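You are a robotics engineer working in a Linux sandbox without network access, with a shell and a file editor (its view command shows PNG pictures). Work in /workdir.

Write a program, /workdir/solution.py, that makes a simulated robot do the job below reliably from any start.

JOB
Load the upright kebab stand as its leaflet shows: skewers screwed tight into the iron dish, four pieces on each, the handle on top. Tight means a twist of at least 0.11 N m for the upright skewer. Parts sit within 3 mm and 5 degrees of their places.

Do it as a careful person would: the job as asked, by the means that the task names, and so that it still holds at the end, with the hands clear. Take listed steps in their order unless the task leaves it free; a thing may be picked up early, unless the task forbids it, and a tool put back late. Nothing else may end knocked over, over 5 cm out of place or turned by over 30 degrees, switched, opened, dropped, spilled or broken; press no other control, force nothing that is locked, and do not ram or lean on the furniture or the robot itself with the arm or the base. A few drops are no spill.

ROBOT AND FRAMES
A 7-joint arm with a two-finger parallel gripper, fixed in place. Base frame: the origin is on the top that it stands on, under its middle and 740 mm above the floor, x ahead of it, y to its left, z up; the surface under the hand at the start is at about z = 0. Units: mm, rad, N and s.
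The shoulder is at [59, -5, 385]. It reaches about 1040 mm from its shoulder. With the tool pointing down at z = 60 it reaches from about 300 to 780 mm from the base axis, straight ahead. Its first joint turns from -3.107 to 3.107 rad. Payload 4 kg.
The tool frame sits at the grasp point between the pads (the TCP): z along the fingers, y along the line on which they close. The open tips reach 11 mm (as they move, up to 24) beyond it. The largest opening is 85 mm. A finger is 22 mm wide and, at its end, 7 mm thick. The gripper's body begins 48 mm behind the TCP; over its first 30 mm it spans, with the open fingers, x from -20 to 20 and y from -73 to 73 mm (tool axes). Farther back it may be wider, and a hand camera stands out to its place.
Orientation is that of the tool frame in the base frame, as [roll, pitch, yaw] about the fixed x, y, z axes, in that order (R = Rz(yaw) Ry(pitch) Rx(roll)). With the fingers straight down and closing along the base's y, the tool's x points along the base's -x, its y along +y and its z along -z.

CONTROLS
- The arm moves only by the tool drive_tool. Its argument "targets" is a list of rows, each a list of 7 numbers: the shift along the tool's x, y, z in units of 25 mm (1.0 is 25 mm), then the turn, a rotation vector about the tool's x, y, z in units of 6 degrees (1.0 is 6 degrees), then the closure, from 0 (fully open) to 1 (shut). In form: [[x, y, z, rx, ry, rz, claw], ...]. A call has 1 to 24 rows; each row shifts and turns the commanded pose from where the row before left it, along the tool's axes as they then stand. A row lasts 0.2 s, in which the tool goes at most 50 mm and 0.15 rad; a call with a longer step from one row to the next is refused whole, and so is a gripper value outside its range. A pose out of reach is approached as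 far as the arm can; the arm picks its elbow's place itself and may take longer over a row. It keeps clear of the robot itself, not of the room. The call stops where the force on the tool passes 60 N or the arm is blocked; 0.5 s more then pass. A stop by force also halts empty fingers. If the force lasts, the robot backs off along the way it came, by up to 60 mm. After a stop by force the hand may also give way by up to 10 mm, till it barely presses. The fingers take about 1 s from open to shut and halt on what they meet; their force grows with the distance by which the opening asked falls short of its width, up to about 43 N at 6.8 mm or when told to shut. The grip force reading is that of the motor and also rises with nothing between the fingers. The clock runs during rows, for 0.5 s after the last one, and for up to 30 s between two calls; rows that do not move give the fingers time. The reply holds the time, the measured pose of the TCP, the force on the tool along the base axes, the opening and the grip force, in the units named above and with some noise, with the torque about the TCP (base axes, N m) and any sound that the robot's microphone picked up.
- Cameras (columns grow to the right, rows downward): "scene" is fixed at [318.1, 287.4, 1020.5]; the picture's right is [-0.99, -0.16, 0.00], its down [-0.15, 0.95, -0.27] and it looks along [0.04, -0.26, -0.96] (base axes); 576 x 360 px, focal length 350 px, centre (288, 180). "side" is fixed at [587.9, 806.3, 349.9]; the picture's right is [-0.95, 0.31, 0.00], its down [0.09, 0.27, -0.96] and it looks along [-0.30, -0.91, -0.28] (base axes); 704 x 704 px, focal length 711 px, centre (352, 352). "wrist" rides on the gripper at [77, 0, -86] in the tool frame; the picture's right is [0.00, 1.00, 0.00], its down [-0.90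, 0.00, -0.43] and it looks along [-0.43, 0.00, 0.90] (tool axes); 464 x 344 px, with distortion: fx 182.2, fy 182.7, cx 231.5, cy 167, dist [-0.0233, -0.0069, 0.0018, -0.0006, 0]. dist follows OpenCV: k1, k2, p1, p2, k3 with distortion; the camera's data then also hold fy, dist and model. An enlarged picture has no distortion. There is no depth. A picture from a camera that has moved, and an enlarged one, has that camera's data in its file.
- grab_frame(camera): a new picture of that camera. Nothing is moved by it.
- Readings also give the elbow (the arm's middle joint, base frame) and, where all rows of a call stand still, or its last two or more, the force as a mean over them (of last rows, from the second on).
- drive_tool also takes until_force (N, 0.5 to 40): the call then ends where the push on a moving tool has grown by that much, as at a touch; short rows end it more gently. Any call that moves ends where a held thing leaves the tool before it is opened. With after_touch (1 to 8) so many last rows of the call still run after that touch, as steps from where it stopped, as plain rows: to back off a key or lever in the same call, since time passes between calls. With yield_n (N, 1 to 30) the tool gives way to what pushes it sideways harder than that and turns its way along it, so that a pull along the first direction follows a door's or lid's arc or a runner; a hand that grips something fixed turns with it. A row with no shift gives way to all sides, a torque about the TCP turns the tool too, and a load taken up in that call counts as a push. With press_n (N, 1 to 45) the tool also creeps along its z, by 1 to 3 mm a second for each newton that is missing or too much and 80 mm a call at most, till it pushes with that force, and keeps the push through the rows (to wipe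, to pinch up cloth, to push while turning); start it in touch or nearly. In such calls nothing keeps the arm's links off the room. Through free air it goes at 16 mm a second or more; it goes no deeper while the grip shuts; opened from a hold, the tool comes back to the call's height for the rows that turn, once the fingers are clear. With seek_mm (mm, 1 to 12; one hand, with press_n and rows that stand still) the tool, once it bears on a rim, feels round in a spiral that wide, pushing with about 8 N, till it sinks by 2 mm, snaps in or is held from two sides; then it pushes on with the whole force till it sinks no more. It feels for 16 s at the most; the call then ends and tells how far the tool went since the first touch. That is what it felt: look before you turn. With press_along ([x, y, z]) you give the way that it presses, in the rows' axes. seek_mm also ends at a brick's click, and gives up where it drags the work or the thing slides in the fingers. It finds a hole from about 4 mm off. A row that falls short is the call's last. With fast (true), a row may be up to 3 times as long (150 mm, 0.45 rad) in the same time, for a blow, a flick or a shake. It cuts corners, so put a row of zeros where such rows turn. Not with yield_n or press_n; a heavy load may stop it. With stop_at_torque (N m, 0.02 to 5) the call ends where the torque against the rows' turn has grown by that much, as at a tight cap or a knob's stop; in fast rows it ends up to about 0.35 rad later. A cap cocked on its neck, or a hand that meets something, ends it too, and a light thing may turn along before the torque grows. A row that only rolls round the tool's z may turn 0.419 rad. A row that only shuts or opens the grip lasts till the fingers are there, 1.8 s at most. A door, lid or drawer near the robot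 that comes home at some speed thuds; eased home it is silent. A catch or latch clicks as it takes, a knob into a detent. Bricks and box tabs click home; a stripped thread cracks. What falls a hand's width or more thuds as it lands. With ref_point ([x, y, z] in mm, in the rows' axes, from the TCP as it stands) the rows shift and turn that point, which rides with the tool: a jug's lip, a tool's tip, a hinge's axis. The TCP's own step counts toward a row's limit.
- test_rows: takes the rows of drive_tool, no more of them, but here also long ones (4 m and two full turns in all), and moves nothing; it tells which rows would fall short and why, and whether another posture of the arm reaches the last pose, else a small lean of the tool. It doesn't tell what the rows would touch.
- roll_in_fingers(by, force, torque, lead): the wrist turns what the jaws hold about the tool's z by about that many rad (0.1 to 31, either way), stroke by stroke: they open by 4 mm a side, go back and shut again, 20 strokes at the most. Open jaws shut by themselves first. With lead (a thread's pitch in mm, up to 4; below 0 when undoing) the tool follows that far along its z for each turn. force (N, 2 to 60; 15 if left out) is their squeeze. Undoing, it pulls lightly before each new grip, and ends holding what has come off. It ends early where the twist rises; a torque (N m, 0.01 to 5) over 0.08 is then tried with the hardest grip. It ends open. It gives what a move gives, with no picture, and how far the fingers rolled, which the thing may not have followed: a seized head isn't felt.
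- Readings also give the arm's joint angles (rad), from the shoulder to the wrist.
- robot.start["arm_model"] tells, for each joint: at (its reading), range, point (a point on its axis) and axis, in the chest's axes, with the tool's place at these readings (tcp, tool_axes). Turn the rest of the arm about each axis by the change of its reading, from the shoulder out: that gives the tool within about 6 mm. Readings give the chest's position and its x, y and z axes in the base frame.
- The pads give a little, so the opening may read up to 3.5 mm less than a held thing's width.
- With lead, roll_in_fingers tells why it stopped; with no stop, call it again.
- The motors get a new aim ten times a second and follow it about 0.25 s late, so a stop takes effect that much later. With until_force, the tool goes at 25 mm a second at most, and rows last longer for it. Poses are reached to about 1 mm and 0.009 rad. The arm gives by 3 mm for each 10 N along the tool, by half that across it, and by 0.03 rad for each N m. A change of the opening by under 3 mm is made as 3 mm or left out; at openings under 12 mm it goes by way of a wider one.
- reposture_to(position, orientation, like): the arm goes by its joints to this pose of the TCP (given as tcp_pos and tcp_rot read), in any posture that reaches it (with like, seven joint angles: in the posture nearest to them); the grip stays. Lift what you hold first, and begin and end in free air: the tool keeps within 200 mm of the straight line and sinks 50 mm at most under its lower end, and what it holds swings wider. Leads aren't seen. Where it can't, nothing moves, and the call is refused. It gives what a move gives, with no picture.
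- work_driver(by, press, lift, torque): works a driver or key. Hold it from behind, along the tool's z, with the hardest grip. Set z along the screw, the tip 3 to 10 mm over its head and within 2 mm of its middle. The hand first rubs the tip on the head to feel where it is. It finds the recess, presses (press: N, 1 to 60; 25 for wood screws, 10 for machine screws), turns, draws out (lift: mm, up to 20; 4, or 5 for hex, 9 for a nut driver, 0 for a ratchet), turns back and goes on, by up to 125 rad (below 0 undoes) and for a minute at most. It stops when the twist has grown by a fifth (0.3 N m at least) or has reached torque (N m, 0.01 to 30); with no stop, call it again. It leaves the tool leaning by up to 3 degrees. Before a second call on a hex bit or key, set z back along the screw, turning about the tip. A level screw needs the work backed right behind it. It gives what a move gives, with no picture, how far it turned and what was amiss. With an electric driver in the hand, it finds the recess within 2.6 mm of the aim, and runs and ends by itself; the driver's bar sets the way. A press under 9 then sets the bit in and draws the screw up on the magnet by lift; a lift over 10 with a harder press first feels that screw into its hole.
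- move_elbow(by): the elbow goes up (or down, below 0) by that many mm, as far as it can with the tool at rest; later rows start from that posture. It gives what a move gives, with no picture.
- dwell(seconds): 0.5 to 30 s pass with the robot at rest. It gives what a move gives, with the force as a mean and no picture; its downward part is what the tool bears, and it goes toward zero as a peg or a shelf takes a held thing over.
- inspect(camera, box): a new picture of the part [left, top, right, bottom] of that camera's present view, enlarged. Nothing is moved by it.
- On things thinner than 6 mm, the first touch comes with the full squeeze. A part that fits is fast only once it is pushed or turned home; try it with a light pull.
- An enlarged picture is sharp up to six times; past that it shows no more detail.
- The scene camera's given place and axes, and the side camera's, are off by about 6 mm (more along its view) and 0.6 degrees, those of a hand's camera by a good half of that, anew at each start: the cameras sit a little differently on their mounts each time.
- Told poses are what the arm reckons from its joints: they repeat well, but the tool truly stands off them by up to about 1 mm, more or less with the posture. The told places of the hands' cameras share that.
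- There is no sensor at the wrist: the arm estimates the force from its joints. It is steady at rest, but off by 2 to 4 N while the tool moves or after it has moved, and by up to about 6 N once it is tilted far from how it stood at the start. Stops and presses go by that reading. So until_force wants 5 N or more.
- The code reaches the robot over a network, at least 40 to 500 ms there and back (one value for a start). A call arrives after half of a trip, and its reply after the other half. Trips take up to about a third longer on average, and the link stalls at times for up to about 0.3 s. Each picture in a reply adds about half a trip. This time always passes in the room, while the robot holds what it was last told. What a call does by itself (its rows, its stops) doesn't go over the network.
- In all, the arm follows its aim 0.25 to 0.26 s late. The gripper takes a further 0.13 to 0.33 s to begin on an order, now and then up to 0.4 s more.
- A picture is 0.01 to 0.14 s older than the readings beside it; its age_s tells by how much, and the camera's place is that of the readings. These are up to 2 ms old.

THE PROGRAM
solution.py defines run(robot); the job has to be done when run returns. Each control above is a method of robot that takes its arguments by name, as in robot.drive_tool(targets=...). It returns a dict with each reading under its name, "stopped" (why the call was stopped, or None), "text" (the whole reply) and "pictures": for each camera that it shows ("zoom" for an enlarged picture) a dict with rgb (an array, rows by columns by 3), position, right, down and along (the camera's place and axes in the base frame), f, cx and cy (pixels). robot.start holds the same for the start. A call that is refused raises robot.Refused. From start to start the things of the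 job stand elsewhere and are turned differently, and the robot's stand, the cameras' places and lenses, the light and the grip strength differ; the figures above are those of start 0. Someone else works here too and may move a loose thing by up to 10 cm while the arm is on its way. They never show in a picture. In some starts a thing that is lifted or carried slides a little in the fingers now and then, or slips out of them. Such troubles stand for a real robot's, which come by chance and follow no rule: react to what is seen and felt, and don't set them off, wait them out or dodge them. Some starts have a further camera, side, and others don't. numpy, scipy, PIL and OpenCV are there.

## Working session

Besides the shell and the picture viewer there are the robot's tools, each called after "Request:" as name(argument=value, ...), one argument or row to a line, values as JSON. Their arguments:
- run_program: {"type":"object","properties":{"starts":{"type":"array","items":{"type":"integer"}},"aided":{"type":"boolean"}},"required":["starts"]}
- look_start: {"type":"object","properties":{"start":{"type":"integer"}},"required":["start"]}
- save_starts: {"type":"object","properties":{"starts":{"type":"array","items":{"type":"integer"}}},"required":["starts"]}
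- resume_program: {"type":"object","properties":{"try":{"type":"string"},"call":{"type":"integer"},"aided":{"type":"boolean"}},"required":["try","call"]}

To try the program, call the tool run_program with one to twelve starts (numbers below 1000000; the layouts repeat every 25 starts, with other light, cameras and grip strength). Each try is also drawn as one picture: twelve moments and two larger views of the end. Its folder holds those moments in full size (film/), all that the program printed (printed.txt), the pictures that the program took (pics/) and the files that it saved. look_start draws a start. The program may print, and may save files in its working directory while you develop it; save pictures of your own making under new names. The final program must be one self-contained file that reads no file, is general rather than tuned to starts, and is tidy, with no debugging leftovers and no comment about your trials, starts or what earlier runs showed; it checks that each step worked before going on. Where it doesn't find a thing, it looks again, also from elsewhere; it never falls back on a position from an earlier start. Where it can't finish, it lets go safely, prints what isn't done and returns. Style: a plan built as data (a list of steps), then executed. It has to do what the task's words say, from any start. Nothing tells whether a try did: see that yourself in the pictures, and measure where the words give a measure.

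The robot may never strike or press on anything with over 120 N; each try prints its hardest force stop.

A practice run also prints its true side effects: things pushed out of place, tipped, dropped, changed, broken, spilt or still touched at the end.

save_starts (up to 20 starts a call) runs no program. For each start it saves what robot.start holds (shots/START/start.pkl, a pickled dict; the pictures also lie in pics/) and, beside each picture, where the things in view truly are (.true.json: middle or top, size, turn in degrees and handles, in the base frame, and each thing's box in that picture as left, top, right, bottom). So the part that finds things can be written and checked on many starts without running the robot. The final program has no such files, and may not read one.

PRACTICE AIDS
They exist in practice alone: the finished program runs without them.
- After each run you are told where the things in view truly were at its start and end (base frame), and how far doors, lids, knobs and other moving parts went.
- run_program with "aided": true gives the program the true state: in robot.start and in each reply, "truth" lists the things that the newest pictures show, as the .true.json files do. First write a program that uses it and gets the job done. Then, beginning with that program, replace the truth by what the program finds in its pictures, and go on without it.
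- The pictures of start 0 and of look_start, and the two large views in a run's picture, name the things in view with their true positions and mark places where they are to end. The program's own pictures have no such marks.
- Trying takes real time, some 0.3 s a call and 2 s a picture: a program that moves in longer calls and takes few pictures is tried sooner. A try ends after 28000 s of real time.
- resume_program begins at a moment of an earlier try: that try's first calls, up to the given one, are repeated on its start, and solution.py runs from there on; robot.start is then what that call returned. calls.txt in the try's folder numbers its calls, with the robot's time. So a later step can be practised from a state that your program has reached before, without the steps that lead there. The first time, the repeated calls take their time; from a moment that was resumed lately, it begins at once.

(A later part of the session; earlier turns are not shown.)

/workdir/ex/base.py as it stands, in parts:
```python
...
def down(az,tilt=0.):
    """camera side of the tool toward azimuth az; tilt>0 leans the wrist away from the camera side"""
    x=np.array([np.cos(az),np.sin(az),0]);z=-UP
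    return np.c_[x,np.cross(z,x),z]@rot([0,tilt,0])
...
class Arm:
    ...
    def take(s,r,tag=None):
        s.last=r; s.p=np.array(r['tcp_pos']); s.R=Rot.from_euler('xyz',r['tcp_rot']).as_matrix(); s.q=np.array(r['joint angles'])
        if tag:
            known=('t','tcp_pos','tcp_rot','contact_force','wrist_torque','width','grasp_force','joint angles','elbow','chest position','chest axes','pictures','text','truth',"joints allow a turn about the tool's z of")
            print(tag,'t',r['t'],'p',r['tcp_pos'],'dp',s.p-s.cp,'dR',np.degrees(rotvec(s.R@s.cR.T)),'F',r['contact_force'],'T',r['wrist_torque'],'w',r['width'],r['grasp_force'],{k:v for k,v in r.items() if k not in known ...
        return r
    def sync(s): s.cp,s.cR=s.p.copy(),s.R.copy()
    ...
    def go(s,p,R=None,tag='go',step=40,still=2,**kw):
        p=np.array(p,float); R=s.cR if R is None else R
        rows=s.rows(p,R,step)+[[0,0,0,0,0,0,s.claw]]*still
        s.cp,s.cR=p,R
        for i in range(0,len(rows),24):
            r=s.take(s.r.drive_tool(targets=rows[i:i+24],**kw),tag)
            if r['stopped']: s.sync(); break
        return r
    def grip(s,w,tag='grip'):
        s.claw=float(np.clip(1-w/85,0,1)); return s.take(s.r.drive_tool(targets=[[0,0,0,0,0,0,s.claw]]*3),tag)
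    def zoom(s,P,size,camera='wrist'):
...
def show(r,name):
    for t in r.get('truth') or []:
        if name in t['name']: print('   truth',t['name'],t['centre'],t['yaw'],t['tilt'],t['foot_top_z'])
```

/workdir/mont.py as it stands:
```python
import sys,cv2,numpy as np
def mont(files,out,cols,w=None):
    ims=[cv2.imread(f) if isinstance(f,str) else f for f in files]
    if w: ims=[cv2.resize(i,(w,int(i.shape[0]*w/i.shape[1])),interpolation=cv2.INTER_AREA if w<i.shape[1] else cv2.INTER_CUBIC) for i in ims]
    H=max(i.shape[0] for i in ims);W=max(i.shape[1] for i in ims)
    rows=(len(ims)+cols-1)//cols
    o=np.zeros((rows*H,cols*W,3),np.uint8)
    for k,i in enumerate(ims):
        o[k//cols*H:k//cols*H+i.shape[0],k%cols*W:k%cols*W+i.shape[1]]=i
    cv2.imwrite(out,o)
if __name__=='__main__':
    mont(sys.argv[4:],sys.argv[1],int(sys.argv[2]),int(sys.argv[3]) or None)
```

Request:
run_program(
  starts=[0],
  aided=true,
)

```text
start 0: the program ran to its end; ended at 24 s after 23 calls; force stops 0; side effects: tikka skewer is still touched; picture: runs/004_start0/film.png
truly, at the start (base frame, mm): iron drip dish middle [342.0, -119.0, 14.0], turned -46.0 degrees; orange tikka cube middle [520.0, 161.0, 26.0], turned -168.0 degrees; orange tikka cube middle [490.0, 43.0, 26.0], turned -87.0 degrees; orange tikka cube middle [384.0, 185.0, 18.0], turned -115.0 degrees; onion chunk middle [462.0, 290.0, 9.0], turned -140.0 degrees; onion chunk middle [370.0, 53.0, 9.0], turned 140.0 degrees; onion chunk middle [570.0, -52.0, 15.0], turned -29.0 degrees; green tikka cube middle [618.0, 172.0, 16.0], turned 133.0 degrees; green tikka cube middle [653.0, 135.0, 14.0], turned -146.0 degrees; green tikka cube middle [314.0, 91.0, 14.0], turned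 -62.0 degrees; paneer cube middle [518.0, 262.0, 13.0], turned 170.0 degrees; paneer cube middle [654.0, -26.0, 10.0], turned -23.0 degrees; paneer cube middle [410.0, -18.0, 10.0], turned 52.0 degrees; three-armed handle middle [109.0, -331.0, 16.0], turned 135.0 degrees; upright skewer middle [140.0, -145.0, 80.0], turned -155.0 degrees; upright skewer middle [170.0, -208.0, 80.0], turned -155.0 degrees
truly, at the end (base frame, mm): iron drip dish middle [341.0, -119.0, 14.0], turned -46.0 degrees; orange tikka cube middle [520.0, 161.0, 26.0], turned -168.0 degrees; orange tikka cube middle [490.0, 43.0, 26.0], turned -87.0 degrees; orange tikka cube middle [384.0, 185.0, 18.0], turned -115.0 degrees; onion chunk middle [462.0, 290.0, 9.0], turned -140.0 degrees; onion chunk middle [370.0, 53.0, 9.0], turned 140.0 degrees; onion chunk middle [570.0, -52.0, 15.0], turned -29.0 degrees; green tikka cube middle [618.0, 172.0, 16.0], turned 133.0 degrees; green tikka cube middle [653.0, 135.0, 14.0], turned -146.0 degrees; green tikka cube middle [314.0, 91.0, 14.0], turned -62.0 degrees; paneer cube middle [518.0, 262.0, 13.0], turned 170.0 degrees; paneer cube middle [654.0, -26.0, 10.0], turned -23.0 degrees; paneer cube middle [410.0, -18.0, 10.0], turned 52.0 degrees; three-armed handle middle [109.0, -331.0, 16.0], turned 135.0 degrees; upright skewer middle [140.0, -145.0, 80.0], turned -155.0 degrees; upright skewer middle [296.0, -106.0, 87.0], turned -156.0 degrees
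0 p [169.4, -207.8, 205.6] dp [-0.6  0.2 -0.4] dR [ 0.12 -0.08 -0.26] F [1.4, -1.3, 1.8] T [0.35, 0.19, -0.02] w 85.2 0.0 {'mean force': [0.67, -1.11, 0.89]}
[-0.67  0.23  0.5   2.46 -0.24  0.49 -1.42]
   truth upright skewer [140.0, -145.0, 80.0] -155.0 0 [14.0, 146.0]
   truth upright skewer [170.0, -208.0, 80.0] -155.0 0 [14.0, 146.0]
grip t 6.7 p [169.7, -208.0, 205.7] dp [-0.3  0.  -0.3] dR [ 0.12 -0.08 -0.26] F [1.4, -1.3, 1.9] T [0.36, 0.19, -0.01] w 29.5 0.1 {'mean force': [1.4, -1.23, 1.72]}
go t 11.6 p [169.9, -208.6, 123.8] dp [-0.1 -0.6 -0.2] dR [ 0.09  0.03 -0.26] F [0.5, -1.5, 1.5] T [0.33, 0.22, -0.08] w 29.5 0.0 {'mean force': [0.66, -1.09, 0.27]}
grip t 13.9 p [169.9, -208.6, 123.7] dp [-0.1 -0.6 -0.3] dR [0.09 0.03 0.2 ] F [0.4, -0.9, 1.1] T [0.23, 0.18, -0.07] w 6.8 42.4 {'mean force': [0.4, -1.04, 1.12]}
go t 16.0 p [169.7, -207.8, 173.5] dp [-0.3  0.2 -0.5] dR [0.19 0.07 0.2 ] F [0.6, -0.1, -1.0] T [0.09, 0.0, 0.0] w 6.8 42.5 {'mean force': [0.35, -0.5, -0.62]}
   truth upright skewer [140.0, -145.0, 80.0] -155.0 0 [14.0, 146.0]
   truth upright skewer [169.0, -207.0, 130.0] -155.0 0 [64.0, 196.0]
   truth upright skewer [140.0, -145.0, 80.0] -155.0 0 [14.0, 146.0]
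   truth upright skewer [169.0, -207.0, 130.0] -155.0 0 [64.0, 196.0]
go t 18.3 p [295.1, -105.6, 161.5] dp [-0.76  0.17 -0.5 ] dR [-0.06  0.1   0.14] F [0.3, -0.3, -0.7] T [0.18, -0.1, -0.12] w 6.8 42.4 {'mean force': [0.76, -0.11, -1.09]}
   truth upright skewer [140.0, -145.0, 80.0] -155.0 0 [14.0, 146.0]
   truth upright skewer [295.0, -106.0, 118.0] -155.0 0 [52.0, 184.0]
go t 20.2 p [295.6, -105.9, 140.2] dp [-0.26 -0.13  0.2 ] dR [-0.02 -0.01  0.14] F [0.5, -2.1, -0.7] T [0.3, -0.2, -0.16] w 6.8 43.0 {'mean force': [0.54, -1.92, -0.54]}
go t 22.1 p [295.9, -106.0, 130.9] dp [ 0.04 -0.23  5.9 ] dR [-0.06  0.1   0.14] F [0.8, -0.5, 1.1] T [0.22, -0.06, -0.05] w 6.8 42.8 {'stopped': "stopped in row 6: the force on the tool changed by as much as was asked; the commanded pose now lies on the row's line, as far along as the tool got", 'stopped in row 6': "the force on the tool changed by as much as was asked; the commanded pose now lies on the row's line, as far along as the tool got"}
   truth upright skewer [140.0, -145.0, 80.0] -155.0 0 [14.0, 146.0]
   truth upright skewer [296.0, -106.0, 87.0] -156.0 0 [21.0, 153.0]
dwell t 24.0 p [295.9, -106.0, 130.9] dp [0. 0. 0.] dR [0. 0. 0.] F [0.7, -0.4, 1.0] T [0.22, -0.07, -0.06] w 6.8 42.8 {'mean force': [0.85, -0.41, 0.93]}
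```

```bash
cd /workdir; head -4 runs/004_start0/printed.txt | cut -c1-250; python3 mont.py v/a.png 4 400 runs/004_start0/pics/*zoom*.png
```

```text
<class 'list'>
go t 2.0 p [299.6, -199.9, 300.4] dp [-0.4  0.1  0.4] dR [ 0.12 -0.08 -0.2 ] F [0.4, -1.3, 0.5] T [0.26, -0.16, -0.08] w 85.2 0.0 {'mean force': [0.36, -0.99, 0.45]}
go t 4.0 p [169.4, -207.8, 205.6] dp [-0.6  0.2 -0.4] dR [ 0.12 -0.08 -0.26] F [1.4, -1.3, 1.8] T [0.35, 0.19, -0.02] w 85.2 0.0 {'mean force': [0.67, -1.11, 0.89]}
[-0.67  0.23  0.5   2.46 -0.24  0.49 -1.42]
```

View /workdir/v/a.png

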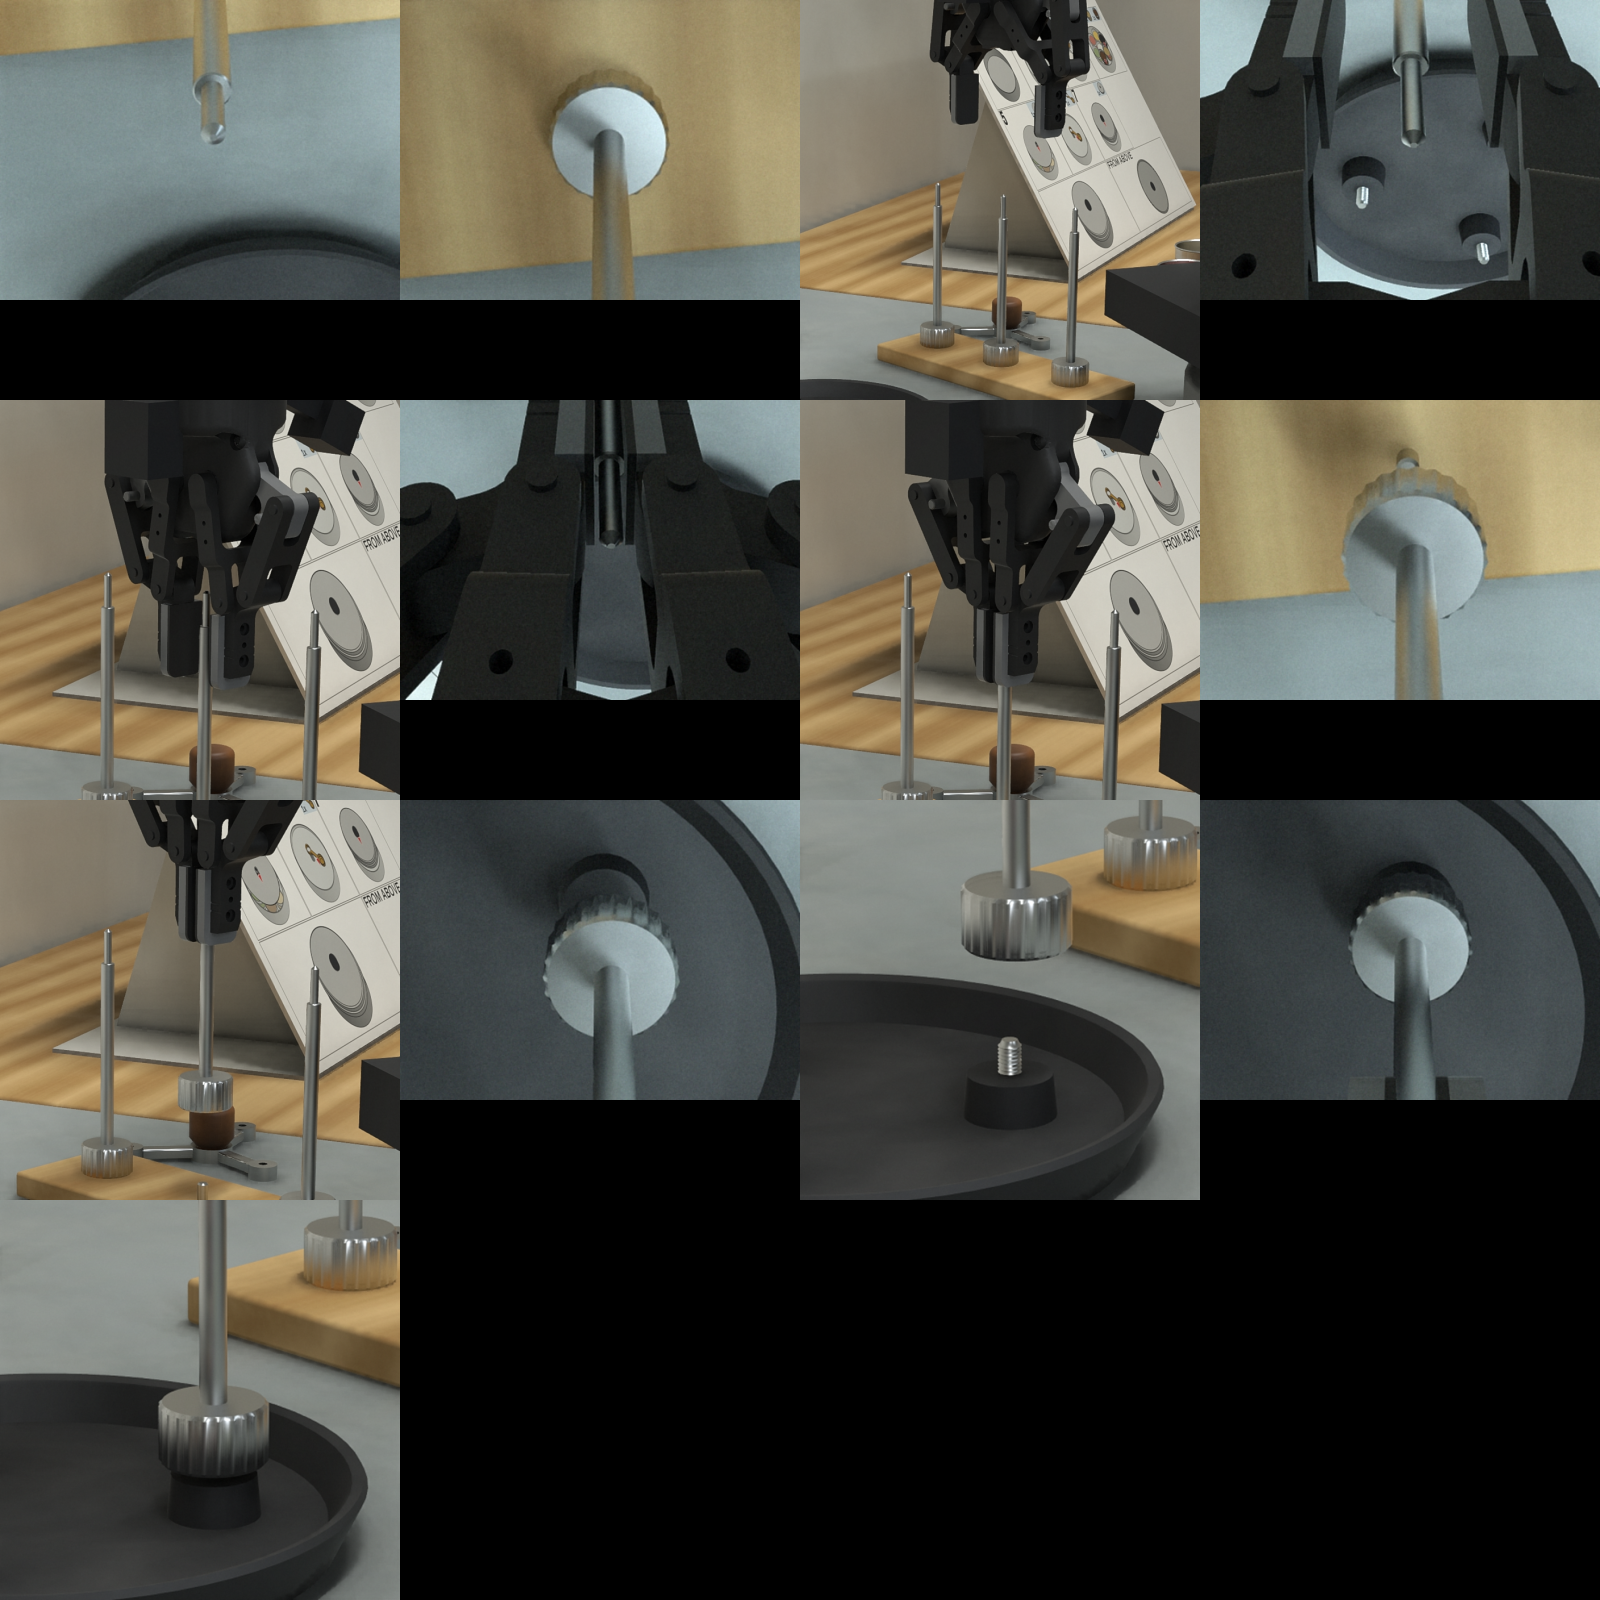

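```bash
cd /workdir; cat > ex/e2.py <<'EOF'
def run(robot):
    a=Arm(robot); a.claw=1.
    stud=np.array([296,-106,27.])
    def look():
        r=a.zoom(stud+[0,0,60],200,'side')
        for t in r['truth']:
            if ('skewer' in t['name'] and t['centre'][0]>250) or 'dish' in t['name']: print('   ',t['name'],t['centre'],t['yaw'],t['tilt'],t['foot_top_z'])
    print(a.q)
    for k in range(6):
        r=a.take(robot.roll_in_fingers(by=6.28,force=20,torque=0.16,lead=1.0),'roll'); a.sync(); look()
        print(a.q)
    print(r['text'])
    a.claw=1-a.last['width']/85
    a.go(a.cp+[0,0,120]); look()
    # orange piece
    P=np.array([490,43,26.]); R=down(np.radians(183))
    a.go([490,43,250],R); a.grip(50)
    a.go(P+[0,0,90]); a.zoom(P,60)
    a.go(P+[0,0,14],step=20); a.zoom(P,60)
    for w in (36,33,30): a.grip(w)
    a.zoom(P,60)
    a.go(P+[0,0,180]); show(a.zoom(a.p+[0,0,-14],60),'orange')
    a.go([296,-106,206]); a.zoom(a.p+[0,0,-30],80)
    a.go([296,-106,185])
    a.go([296,-106,160],step=5,until_force=8,still=0); show(a.zoom(a.p+[0,0,-14],60),'orange'); look()
    a.go([296,-106,85],step=5,until_force=8,still=0); show(a.zoom(a.p+[0,0,-14],60),'orange'); look()
    a.grip(45); look(); show(a.zoom(stud+[0,0,40],100),'orange')
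    a.go([296,-106,220]); look()
    pickle.dump(a.log,open('log.pkl','wb'))
EOF
cat ex/base.py ex/e2.py > solution.py
```

```text
(no output)
```

Request:
resume_program(
  try="runs/004_start0",
  call=23,
  aided=true,
)

```text
start 0: the program ran to its end; ended at 273 s after 59 calls; force stops 0; side effects: none; picture: runs/005_start0/film.png
truly, at the start (base frame, mm): iron drip dish middle [342.0, -119.0, 14.0], turned -46.0 degrees; orange tikka cube middle [520.0, 161.0, 26.0], turned -168.0 degrees; orange tikka cube middle [490.0, 43.0, 26.0], turned -87.0 degrees; orange tikka cube middle [384.0, 185.0, 18.0], turned -115.0 degrees; onion chunk middle [462.0, 290.0, 9.0], turned -140.0 degrees; onion chunk middle [370.0, 53.0, 9.0], turned 140.0 degrees; onion chunk middle [570.0, -52.0, 15.0], turned -29.0 degrees; green tikka cube middle [618.0, 172.0, 16.0], turned 133.0 degrees; green tikka cube middle [653.0, 135.0, 14.0], turned -146.0 degrees; green tikka cube middle [314.0, 91.0, 14.0], turned -62.0 degrees; paneer cube middle [518.0, 262.0, 13.0], turned 170.0 degrees; paneer cube middle [654.0, -26.0, 10.0], turned -23.0 degrees; paneer cube middle [410.0, -18.0, 10.0], turned 52.0 degrees; three-armed handle middle [109.0, -331.0, 16.0], turned 135.0 degrees; upright skewer middle [140.0, -145.0, 80.0], turned -155.0 degrees; upright skewer middle [170.0, -208.0, 80.0], turned -155.0 degrees
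truly, at the end (base frame, mm): iron drip dish middle [340.0, -119.0, 14.0], turned -46.0 degrees; orange tikka cube middle [520.0, 161.0, 26.0], turned -168.0 degrees; orange tikka cube middle [295.0, -106.0, 48.0], turned -87.0 degrees; orange tikka cube middle [384.0, 185.0, 18.0], turned -115.0 degrees; onion chunk middle [462.0, 290.0, 9.0], turned -140.0 degrees; onion chunk middle [370.0, 53.0, 9.0], turned 140.0 degrees; onion chunk middle [570.0, -52.0, 15.0], turned -29.0 degrees; green tikka cube middle [618.0, 172.0, 16.0], turned 133.0 degrees; green tikka cube middle [653.0, 135.0, 14.0], turned -146.0 degrees; green tikka cube middle [314.0, 91.0, 14.0], turned -62.0 degrees; paneer cube middle [518.0, 262.0, 13.0], turned 170.0 degrees; paneer cube middle [654.0, -26.0, 10.0], turned -23.0 degrees; paneer cube middle [410.0, -18.0, 10.0], turned 52.0 degrees; three-armed handle middle [109.0, -331.0, 16.0], turned 135.0 degrees; upright skewer middle [140.0, -145.0, 80.0], turned -155.0 degrees; upright skewer middle [295.0, -106.0, 84.0], turned -142.0 degrees
ka cube [490.0, 43.0, 192.0] -87.0 0 [178.0, 206.0]
   truth orange tikka cube [384.0, 185.0, 18.0] -115.0 45 [-4.0, 39.0]
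go t 260.2 p [295.6, -105.5, 206.8] dp [-0.4  0.5  0.8] dR [-0.37 -0.13  0.01] F [0.7, -1.7, -0.9] T [0.49, -0.08, 0.05] w 31.2 4.6 {'mean force': [0.76, -1.12, -0.02]}
go t 261.7 p [295.7, -105.6, 184.7] dp [-0.3  0.4 -0.3] dR [-0.37 -0.13  0.01] F [1.4, -1.1, -0.1] T [0.29, 0.0, -0.07] w 31.2 5.1 {'mean force': [1.46, -1.11, -0.77]}
go t 263.3 p [295.9, -105.6, 160.5] dp [-0.1  0.4  0.5] dR [-0.38 -0.02  0.01] F [1.4, 0.2, 0.5] T [0.23, -0.02, 0.13] w 31.2 4.6 {}
   truth orange tikka cube [520.0, 161.0, 26.0] -168.0 0 [12.0, 40.0]
   truth orange tikka cube [296.0, -106.0, 147.0] -87.0 0 [133.0, 161.0]
   truth orange tikka cube [384.0, 185.0, 18.0] -115.0 45 [-4.0, 39.0]
    iron drip dish [340.0, -119.0, 14.0] -46.0 0 [0.0, 27.0]
    upright skewer [295.0, -106.0, 84.0] -142.0 0 [18.0, 150.0]
go t 267.4 p [295.4, -106.0, 102.2] dp [-0.6  0.  17.2] dR [-0.37 -0.13  0.01] F [0.7, 0.3, 2.5] T [0.15, -0.01, -0.05] w 31.2 4.9 {'stopped': "stopped in row 13: the force on the tool changed by as much as was asked; the commanded pose now lies on the row's line, as far along as the tool got", 'stopped in row 13': "the force on the tool changed by as much as was asked; the commanded pose now lies on the row's line, as far along as the tool got"}
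   truth orange tikka cube [520.0, 161.0, 26.0] -168.0 0 [12.0, 40.0]
   truth orange tikka cube [296.0, -106.0, 89.0] -87.0 0 [74.0, 103.0]
   truth orange tikka cube [384.0, 185.0, 18.0] -115.0 45 [-4.0, 39.0]
    iron drip dish [340.0, -119.0, 14.0] -46.0 0 [0.0, 27.0]
    upright skewer [295.0, -106.0, 84.0] -142.0 0 [18.0, 150.0]
grip t 269.6 p [295.9, -106.1, 102.2] dp [ 0.5 -0.1  0. ] dR [0. 0. 0.] F [2.0, -0.4, 1.4] T [0.24, 0.08, -0.04] w 45.2 0.1 {'mean force': [1.59, -0.27, 1.27]}
    iron drip dish [340.0, -119.0, 14.0] -46.0 0 [0.0, 27.0]
    upright skewer [295.0, -106.0, 84.0] -142.0 0 [18.0, 150.0]
   truth orange tikka cube [520.0, 161.0, 26.0] -168.0 0 [12.0, 40.0]
   truth orange tikka cube [295.0, -106.0, 48.0] -87.0 0 [34.0, 62.0]
   truth orange tikka cube [384.0, 185.0, 18.0] -115.0 45 [-4.0, 39.0]
go t 272.2 p [296.9, -106.3, 220.1] dp [ 0.9 -0.3  0.1] dR [0. 0. 0.] F [2.8, -1.5, -0.3] T [0.46, 0.32, -0.05] w 45.2 0.1 {'mean force': [2.01, -1.06, 0.61]}
    iron drip dish [340.0, -119.0, 14.0] -46.0 0 [0.0, 27.0]
    upright skewer [295.0, -106.0, 84.0] -142.0 0 [18.0, 150.0]
```

```bash
cd /workdir; head -62 runs/005_start0/printed.txt | grep -v "chest\|elbow\|truth orange.*\(520\|384\)" | cut -c1-520; f=(runs/005_start0/pics/*zoom*.png); echo ${#f[@]}; python3 mont.py v/a.png 4 360 ${f[@]: -12}
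```

```text
[-0.5   0.52 -0.1   2.46  0.31  0.17 -2.68]
roll t 56.0 p [296.6, -105.8, 129.3] dp [ 0.7  0.1 -1.7] dR [ 0.04 -0.11  0.  ] F [0.7, -1.3, 0.1] T [0.27, 0.1, 0.02] w 12.8 0.1 {'mean force': [0.91, -1.32, 0.11], 'fingers rolled': 6.283, 'strokes': 4}
    iron drip dish [341.0, -119.0, 14.0] -46.0 0 [0.0, 27.0]
    upright skewer [296.0, -106.0, 86.0] -154.0 0 [20.0, 152.0]
[-0.19  0.53  0.31  2.47 -0.78  0.22 -1.56]
roll t 88.7 p [295.4, -106.1, 128.0] dp [-1.2 -0.3 -1.3] dR [-0.01 -0.13  0.23] F [0.1, -1.5, 0.6] T [0.36, -0.23, -0.02] w 12.8 0.1 {'mean force': [-0.1, -1.4, 0.54], 'fingers rolled': 6.283, 'strokes': 4}
    iron drip dish [341.0, -119.0, 14.0] -46.0 0 [0.0, 27.0]
    upright skewer [295.0, -106.0, 85.0] -151.0 0 [19.0, 151.0]
[-0.11  0.55  0.42  2.48 -0.96  0.26 -1.36]
roll t 130.4 p [295.7, -106.0, 126.9] dp [ 0.3  0.1 -1.1] dR [ 0.1  -0.14 22.17] F [1.9, -1.2, -0.9] T [0.37, 0.13, -0.06] w 12.8 0.0 {'stopped': 'it turns too hard, or the strokes slip, at about 0.14 N m', 'mean force': [1.71, -1.01, -0.76], 'fingers rolled': 5.585, 'strokes': 5}
    iron drip dish [341.0, -119.0, 14.0] -46.0 0 [0.0, 27.0]
    upright skewer [296.0, -106.0, 84.0] -141.0 0 [18.0, 150.0]
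[-0.15  0.55  0.38  2.48 -0.95  0.24 -0.99]
roll t 163.7 p [295.9, -106.2, 126.9] dp [ 0.2 -0.2  0. ] dR [ -0.01  -0.   -60.06] F [-0.1, -1.2, 0.7] T [0.29, -0.09, -0.03] w 12.8 0.1 {'stopped': 'it turns too hard, or the strokes slip, at about 0.15 N m', 'mean force': [-0.03, -1.07, 0.7], 'fingers rolled': 3.857, 'strokes': 4}
    iron drip dish [341.0, -119.0, 14.0] -46.0 0 [0.0, 27.0]
    upright skewer [295.0, -106.0, 84.0] -142.0 0 [18.0, 150.0]
[ 0.07  0.61  0.69  2.49 -1.19  0.4  -1.77]
roll t 202.4 p [295.7, -106.1, 127.0] dp [-0.2  0.1  0.1] dR [-0.02  0.13  0.52] F [1.4, -0.6, -0.3] T [0.19, 0.14, -0.04] w 12.8 0.1 {'mean force': [1.27, -0.5, -0.21], 'fingers rolled': 6.283, 'strokes': 3}
    iron drip dish [340.0, -119.0, 14.0] -46.0 0 [0.0, 27.0]
    upright skewer [295.0, -106.0, 84.0] -142.0 0 [18.0, 150.0]
[ 0.1   0.62  0.73  2.49 -1.21  0.42 -1.75]
roll t 240.3 p [295.4, -105.9, 127.5] dp [-0.3  0.2  0.5] dR [0.08 0.27 0.63] F [0.6, -1.3, 2.4] T [0.35, -0.05, -0.03] w 12.8 0.0 {'mean force': [0.55, -1.33, 2.45], 'fingers rolled': 6.283, 'strokes': 3}
    iron drip dish [340.0, -119.0, 14.0] -46.0 0 [0.0, 27.0]
    upright skewer [295.0, -106.0, 84.0] -142.0 0 [18.0, 150.0]
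[ 0.12  0.62  0.74  2.48 -1.19  0.44 -1.75]
t: 240.3
tcp_pos: [295.4, -105.9, 127.5]
tcp_rot: [-3.14, -0.002, 2.855]
contact_force: [0.6, -1.3, 2.4]
mean force: [0.55, -1.33, 2.45]
wrist_torque: [0.35, -0.05, -0.03]
width: 12.8
grasp_force: 0.0
joint angles: [0.119, 0.623, 0.745, 2.485, -1.192, 0.436, -1.745]
fingers rolled: 6.283
strokes: 3
go t 242.4 p [295.9, -105.3, 248.0] dp [0.5 0.6 0.5] dR [0. 0. 0.] F [1.8, -0.4, 0.7] T [0.18, 0.14, 0.02] w 12.8 0.0 {'mean force': [1.0, -0.42, 1.36]}
    iron drip dish [340.0, -119.0, 14.0] -46.0 0 [0.0, 27.0]
    upright skewer [295.0, -106.0, 84.0] -142.0 0 [18.0, 150.0]
go t 245.1 p [490.3, 43.9, 249.8] dp [ 0.3  0.9 -0.2] dR [-0.37 -0.13  0.01] F [0.1, -1.1, 0.1] T [0.25, -0.16, 0.11] w 12.8 0.0 {'mean force': [0.82, -0.9, 0.46]}
grip t 246.9 p [490.3, 43.8, 249.7] dp [ 0.3  0.8 -0.3] dR [-0.37 -0.13  0.01] F [0.1, -1.2, -0.1] T [0.26, -0.16, 0.11] w 50.0 0.0 {'mean force': [-0.02, -1.14, 0.0]}
go t 248.7 p [489.5, 42.5, 115.8] dp [-0.5 -0.5 -0.2] dR [-0.37 -0.13  0.01] F [0.4, -0.3, 0.0] T [0.29, 0.13, 0.03] w 50.0 0.1 {'mean force': [0.89, -0.45, -0.62]}
go t 250.8 p [489.8, 42.7, 39.5] dp [-0.2 -0.3 -0.5] dR [-0.37 -0.13  0.01] F [1.9, -0.6, 0.3] T [0.08, 0.08, 0.07] w 50.0 0.0 {'mean force': [1.29, -0.45, -0.13]}
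grip t 252.8 p [490.0, 42.6, 39.6] dp [ 0.  -0.4 -0.4] dR [-0.37 -0.13  0.01] F [2.0, -0.5, 0.3] T [0.04, 0.09, 0.07] w 36.0 0.0 {'mean force': [1.94, -0.5, 0.23]}
grip t 254.0 p [489.9, 42.6, 39.6] dp [-0.1 -0.4 -0.4] dR [-0.37 -0.13  0.01] F [2.0, -0.5, 0.1] T [0.05, 0.09, 0.07] w 32.8 0.2 {'mean force': [1.94, -0.51, 0.19]}
grip t 255.2 p [489.9, 42.6, 39.6] dp [-0.1 -0.4 -0.4] dR [-0.37 -0.13  0.01] F [1.7, -0.4, 0.4] T [0.05, 0.06, 0.06] w 31.2 4.7 {'mean force': [1.95, -0.47, 0.28]}
go t 257.5 p [489.8, 43.1, 205.7] dp [-0.2  0.1 -0.3] dR [-0.31 -0.13  0.01] F [2.0, -0.7, 0.6] T [0.23, 0.13, -0.05] w 31.2 4.7 {'mean force': [1.57, -0.68, 1.3]}
   truth orange tikka cube [490.0, 43.0, 192.0] -87.0 0 [178.0, 206.0]
go t 260.2 p [295.6, -105.5, 206.8] dp [-0.4  0.5  0.8] dR [-0.37 -0.13  0.01] F [0.7, -1.7, -0.9] T [0.49, -0.08, 0.05] w 31.2 4.6 {'mean force': [0.76, -1.12, -0.02]}
go t 261.7 p [295.7, -105.6, 184.7] dp [-0.3  0.4 -0.3] dR [-0.37 -0.13  0.01] F [1.4, -1.1, -0.1] T [0.29, 0.0, -0.07] w 31.2 5.1 {'mean force': [1.46, -1.11, -0.77]}
go t 263.3 p [295.9, -105.6, 160.5] dp [-0.1  0.4  0.5] dR [-0.38 -0.02  0.01] F [1.4, 0.2, 0.5] T [0.23, -0.02, 0.13] w 31.2 4.6 {}
   truth orange tikka cube [296.0, -106.0, 147.0] -87.0 0 [133.0, 161.0]
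    iron drip dish [340.0, -119.0, 14.0] -46.0 0 [0.0, 27.0]
    upright skewer [295.0, -106.0, 84.0] -142.0 0 [18.0, 150.0]
go t 267.4 p [295.4, -106.0, 102.2] dp [-0.6  0.  17.2] dR [-0.37 -0.13  0.01] F [0.7, 0.3, 2.5] T [0.15, -0.01, -0.05] w 31.2 4.9 {'stopped': "stopped in row 13: the force on the tool changed by as much as was asked; the commanded pose now lies on the row's line, as far along as the tool got", 'stopped in row 13': "the force on the tool changed by as much as was asked; the commanded pose now lies on the row's line, as far along as the tool got"}
19
```

View /workdir/v/a.png

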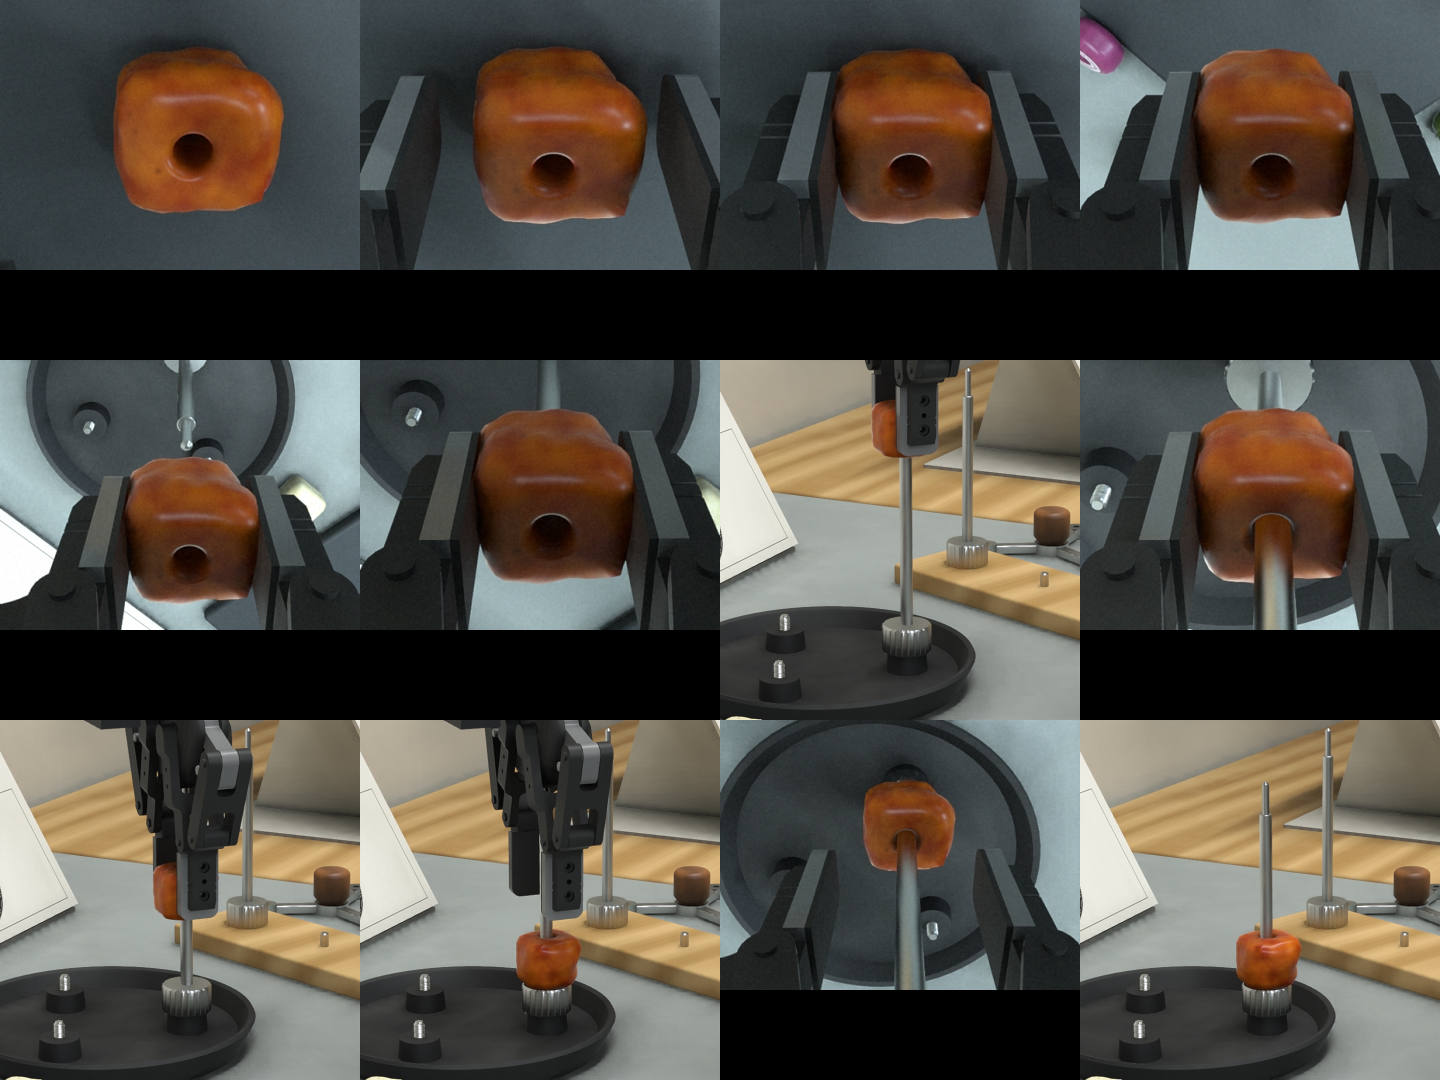

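```bash
cd /workdir; cat > ex/e3.py <<'EOF'
def run(robot):
    a=Arm(robot)
    a.grip(0); a.grip(0)
    print(a.last['width'],a.last['grasp_force'])
    if abs(a.p[0]-464)<2:
        for box in ([345,130,405,170],[265,92,325,132],[290,68,350,108],[345,85,405,125]):
            robot.inspect(camera='scene',box=box)
EOF
cat ex/base.py ex/e3.py > solution.py
```

```text
(no output)
```

Request:
run_program(
  starts=[2,26,28],
)

```text
start 2: the program ran to its end; ended at 7 s after 6 calls; force stops 0; side effects: none; picture: runs/006_start2/film.png
truly, at the start (base frame, mm): iron drip dish middle [501.0, -100.0, 14.0], turned 133.0 degrees; orange tikka cube middle [160.0, 37.0, 14.0], turned -109.0 degrees; orange tikka cube middle [317.0, 28.0, 26.0], turned -26.0 degrees; orange tikka cube middle [395.0, 184.0, 26.0], turned -155.0 degrees; onion chunk middle [350.0, -153.0, 9.0], turned -51.0 degrees; onion chunk middle [280.0, 97.0, 21.0], turned -176.0 degrees; onion chunk middle [410.0, -18.0, 15.0], turned -166.0 degrees; green tikka cube middle [223.0, 167.0, 14.0], turned 129.0 degrees; green tikka cube middle [468.0, 157.0, 17.0], turned 24.0 degrees; green tikka cube middle [389.0, 86.0, 26.0], turned -173.0 degrees; paneer cube middle [296.0, 235.0, 10.0], turned 78.0 degrees; paneer cube middle [250.0, -98.0, 10.0], turned -109.0 degrees; paneer cube middle [614.0, -19.0, 10.0], turned -90.0 degrees; three-armed handle middle [809.0, -195.0, 16.0], turned -63.0 degrees; upright skewer middle [522.0, -315.0, 80.0], turned -54.0 degrees; upright skewer middle [578.0, -274.0, 80.0], turned -54.0 degrees
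truly, at the end (base frame, mm): iron drip dish middle [501.0, -100.0, 14.0], turned 133.0 degrees; orange tikka cube middle [160.0, 37.0, 14.0], turned -109.0 degrees; orange tikka cube middle [317.0, 28.0, 26.0], turned -26.0 degrees; orange tikka cube middle [395.0, 184.0, 26.0], turned -155.0 degrees; onion chunk middle [350.0, -153.0, 9.0], turned -51.0 degrees; onion chunk middle [280.0, 97.0, 21.0], turned -176.0 degrees; onion chunk middle [410.0, -18.0, 15.0], turned -166.0 degrees; green tikka cube middle [223.0, 167.0, 14.0], turned 129.0 degrees; green tikka cube middle [468.0, 157.0, 17.0], turned 24.0 degrees; green tikka cube middle [389.0, 86.0, 26.0], turned -173.0 degrees; paneer cube middle [296.0, 235.0, 10.0], turned 78.0 degrees; paneer cube middle [250.0, -98.0, 10.0], turned -109.0 degrees; paneer cube middle [614.0, -19.0, 10.0], turned -90.0 degrees; three-armed handle middle [809.0, -195.0, 16.0], turned -63.0 degrees; upright skewer middle [522.0, -315.0, 80.0], turned -54.0 degrees; upright skewer middle [578.0, -274.0, 80.0], turned -54.0 degrees
grip t 2.4 p [464.1, 205.4, 283.5] dp [ 0.1 -0.2 -0.1] dR [0. 0. 0.] F [0.0, -0.1, 0.0] T [0.01, 0.0, 0.0] w 0.0 31.4 {'mean force': [0.0, -0.01, -0.01]}
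grip t 3.9 p [464.0, 205.4, 283.5] dp [ 0.  -0.2 -0.1] dR [0. 0. 0.] F [0.0, 0.1, 0.1] T [-0.01, 0.0, 0.0] w 0.0 31.2 {'mean force': [-0.02, 0.01, 0.04]}
0.0 31.2

start 26: the program ran to its end; ended at 3 s after 2 calls; force stops 0; side effects: none; picture: runs/006_start26/film.png
truly, at the start (base frame, mm): iron drip dish middle [620.0, -105.0, 14.0], turned 153.0 degrees; orange tikka cube middle [530.0, 113.0, 14.0], turned 124.0 degrees; orange tikka cube middle [405.0, 210.0, 14.0], turned -144.0 degrees; orange tikka cube middle [453.0, -140.0, 14.0], turned 22.0 degrees; onion chunk middle [506.0, -218.0, 9.0], turned -4.0 degrees; onion chunk middle [352.0, -215.0, 9.0], turned -54.0 degrees; onion chunk middle [480.0, 186.0, 9.0], turned -84.0 degrees; green tikka cube middle [444.0, 55.0, 26.0], turned -107.0 degrees; green tikka cube middle [262.0, 47.0, 14.0], turned 44.0 degrees; green tikka cube middle [331.0, 136.0, 16.0], turned 45.0 degrees; paneer cube middle [433.0, -195.0, 10.0], turned 38.0 degrees; paneer cube middle [554.0, 32.0, 22.0], turned 158.0 degrees; paneer cube middle [283.0, -140.0, 10.0], turned -20.0 degrees; three-armed handle middle [859.0, -325.0, 16.0], turned -93.0 degrees; upright skewer middle [603.0, -438.0, 80.0], turned -23.0 degrees; upright skewer middle [631.0, -374.0, 80.0], turned -23.0 degrees
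truly, at the end (base frame, mm): iron drip dish middle [620.0, -105.0, 14.0], turned 153.0 degrees; orange tikka cube middle [530.0, 113.0, 14.0], turned 124.0 degrees; orange tikka cube middle [405.0, 210.0, 14.0], turned -144.0 degrees; orange tikka cube middle [453.0, -140.0, 14.0], turned 22.0 degrees; onion chunk middle [506.0, -218.0, 9.0], turned -4.0 degrees; onion chunk middle [352.0, -215.0, 9.0], turned -54.0 degrees; onion chunk middle [480.0, 186.0, 9.0], turned -84.0 degrees; green tikka cube middle [444.0, 55.0, 26.0], turned -107.0 degrees; green tikka cube middle [262.0, 47.0, 14.0], turned 44.0 degrees; green tikka cube middle [331.0, 136.0, 16.0], turned 45.0 degrees; paneer cube middle [433.0, -195.0, 10.0], turned 38.0 degrees; paneer cube middle [554.0, 32.0, 22.0], turned 158.0 degrees; paneer cube middle [283.0, -140.0, 10.0], turned -20.0 degrees; three-armed handle middle [859.0, -325.0, 16.0], turned -93.0 degrees; upright skewer middle [603.0, -438.0, 80.0], turned -23.0 degrees; upright skewer middle [631.0, -374.0, 80.0], turned -23.0 degrees
grip t 2.2 p [467.8, 185.0, 282.5] dp [-0.1 -0.2 -0.1] dR [-0.06 -0.   -0.  ] F [0.0, 0.0, 0.2] T [0.0, -0.02, 0.0] w 0.0 17.7 {'mean force': [-0.09, -0.18, -0.01]}
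grip t 3.4 p [467.8, 185.0, 282.5] dp [-0.1 -0.2 -0.1] dR [-0.06 -0.   -0.  ] F [0.0, -0.2, 0.0] T [0.02, -0.02, -0.02] w 0.0 18.1 {'mean force': [-0.08, -0.19, 0.01]}
0.0 18.1

start 28: the program ran to its end; ended at 4 s after 2 calls; force stops 0; side effects: none; picture: runs/006_start28/film.png
truly, at the start (base frame, mm): iron drip dish middle [325.0, 232.0, 14.0], turned -87.0 degrees; orange tikka cube middle [141.0, 477.0, 14.0], turned -116.0 degrees; orange tikka cube middle [490.0, 570.0, 14.0], turned 77.0 degrees; orange tikka cube middle [112.0, 560.0, 14.0], turned 77.0 degrees; onion chunk middle [156.0, 340.0, 9.0], turned -111.0 degrees; onion chunk middle [279.0, 598.0, 14.0], turned -2.0 degrees; onion chunk middle [281.0, 472.0, 21.0], turned -174.0 degrees; green tikka cube middle [176.0, 570.0, 26.0], turned 41.0 degrees; green tikka cube middle [337.0, 522.0, 26.0], turned 116.0 degrees; green tikka cube middle [356.0, 600.0, 16.0], turned -84.0 degrees; paneer cube middle [212.0, 407.0, 22.0], turned -41.0 degrees; paneer cube middle [418.0, 607.0, 10.0], turned 128.0 degrees; paneer cube middle [293.0, 381.0, 22.0], turned -29.0 degrees; three-armed handle middle [346.0, -85.0, 16.0], turned 24.0 degrees; upright skewer middle [222.0, 32.0, 80.0], turned -77.0 degrees; upright skewer middle [290.0, 48.0, 80.0], turned -77.0 degrees
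truly, at the end (base frame, mm): iron drip dish middle [325.0, 232.0, 14.0], turned -87.0 degrees; orange tikka cube middle [141.0, 477.0, 14.0], turned -116.0 degrees; orange tikka cube middle [490.0, 570.0, 14.0], turned 77.0 degrees; orange tikka cube middle [112.0, 560.0, 14.0], turned 77.0 degrees; onion chunk middle [156.0, 340.0, 9.0], turned -111.0 degrees; onion chunk middle [279.0, 598.0, 14.0], turned -2.0 degrees; onion chunk middle [281.0, 472.0, 21.0], turned -174.0 degrees; green tikka cube middle [176.0, 570.0, 26.0], turned 41.0 degrees; green tikka cube middle [337.0, 522.0, 26.0], turned 116.0 degrees; green tikka cube middle [356.0, 600.0, 16.0], turned -84.0 degrees; paneer cube middle [212.0, 407.0, 22.0], turned -41.0 degrees; paneer cube middle [418.0, 607.0, 10.0], turned 128.0 degrees; paneer cube middle [293.0, 381.0, 22.0], turned -29.0 degrees; three-armed handle middle [346.0, -85.0, 16.0], turned 24.0 degrees; upright skewer middle [222.0, 32.0, 80.0], turned -77.0 degrees; upright skewer middle [290.0, 48.0, 80.0], turned -77.0 degrees
grip t 2.4 p [178.2, 513.2, 290.8] dp [ 0.3 -0.1  0.1] dR [0. 0. 0.] F [-0.1, 0.0, 0.0] T [0.01, 0.0, 0.01] w 0.0 17.1 {'mean force': [-0.01, 0.02, 0.0]}
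grip t 3.6 p [178.2, 513.2, 290.9] dp [ 0.3 -0.1  0.2] dR [0. 0. 0.] F [0.1, 0.2, 0.0] T [-0.02, 0.03, 0.0] w 0.0 17.1 {'mean force': [-0.01, 0.03, 0.0]}
0.0 17.1
```

```bash
cd /workdir; python3 mont.py v/a.png 2 0 runs/006_start2/pics/*zoom*.png
```

```text
(no output)
```

View /workdir/v/a.png

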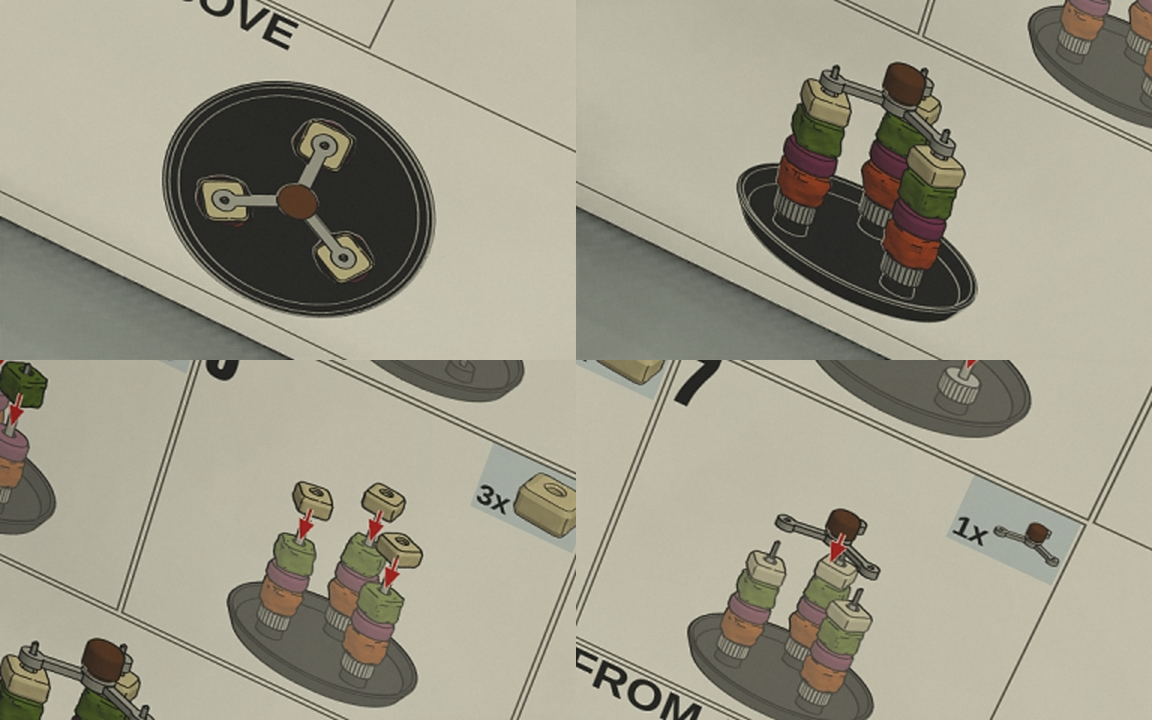

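```bash
cd /workdir; python3 -c "
import cv2,numpy as np
im=cv2.imread('runs/006_start2/pics/001_zoom.png')
src=np.float32([[325,145],[225,200],[343,258]])
a=np.radians([90,210,330]);dst=np.float32(np.c_[400+200*np.cos(a),400-200*np.sin(a)])
o=cv2.warpAffine(im,cv2.getAffineTransform(src,dst),(800,800),flags=cv2.INTER_CUBIC)
cv2.imwrite('v/a.png',o[100:620,120:680])
"
```

```text
[ WARN:0@0.006] global loadsave.cpp:275 findDecoder imread_('runs/006_start2/pics/001_zoom.png'): can't open/read file: check file path/integrity
Traceback (most recent call last):
  File "<string>", line 6, in <module>
    o=cv2.warpAffine(im,cv2.getAffineTransform(src,dst),(800,800),flags=cv2.INTER_CUBIC)
cv2.error: OpenCV(4.12.0) /io/opencv/modules/imgproc/src/imgwarp.cpp:2720: error: (-215:Assertion failed) src.cols > 0 && src.rows > 0 in function 'warpAffine'
```

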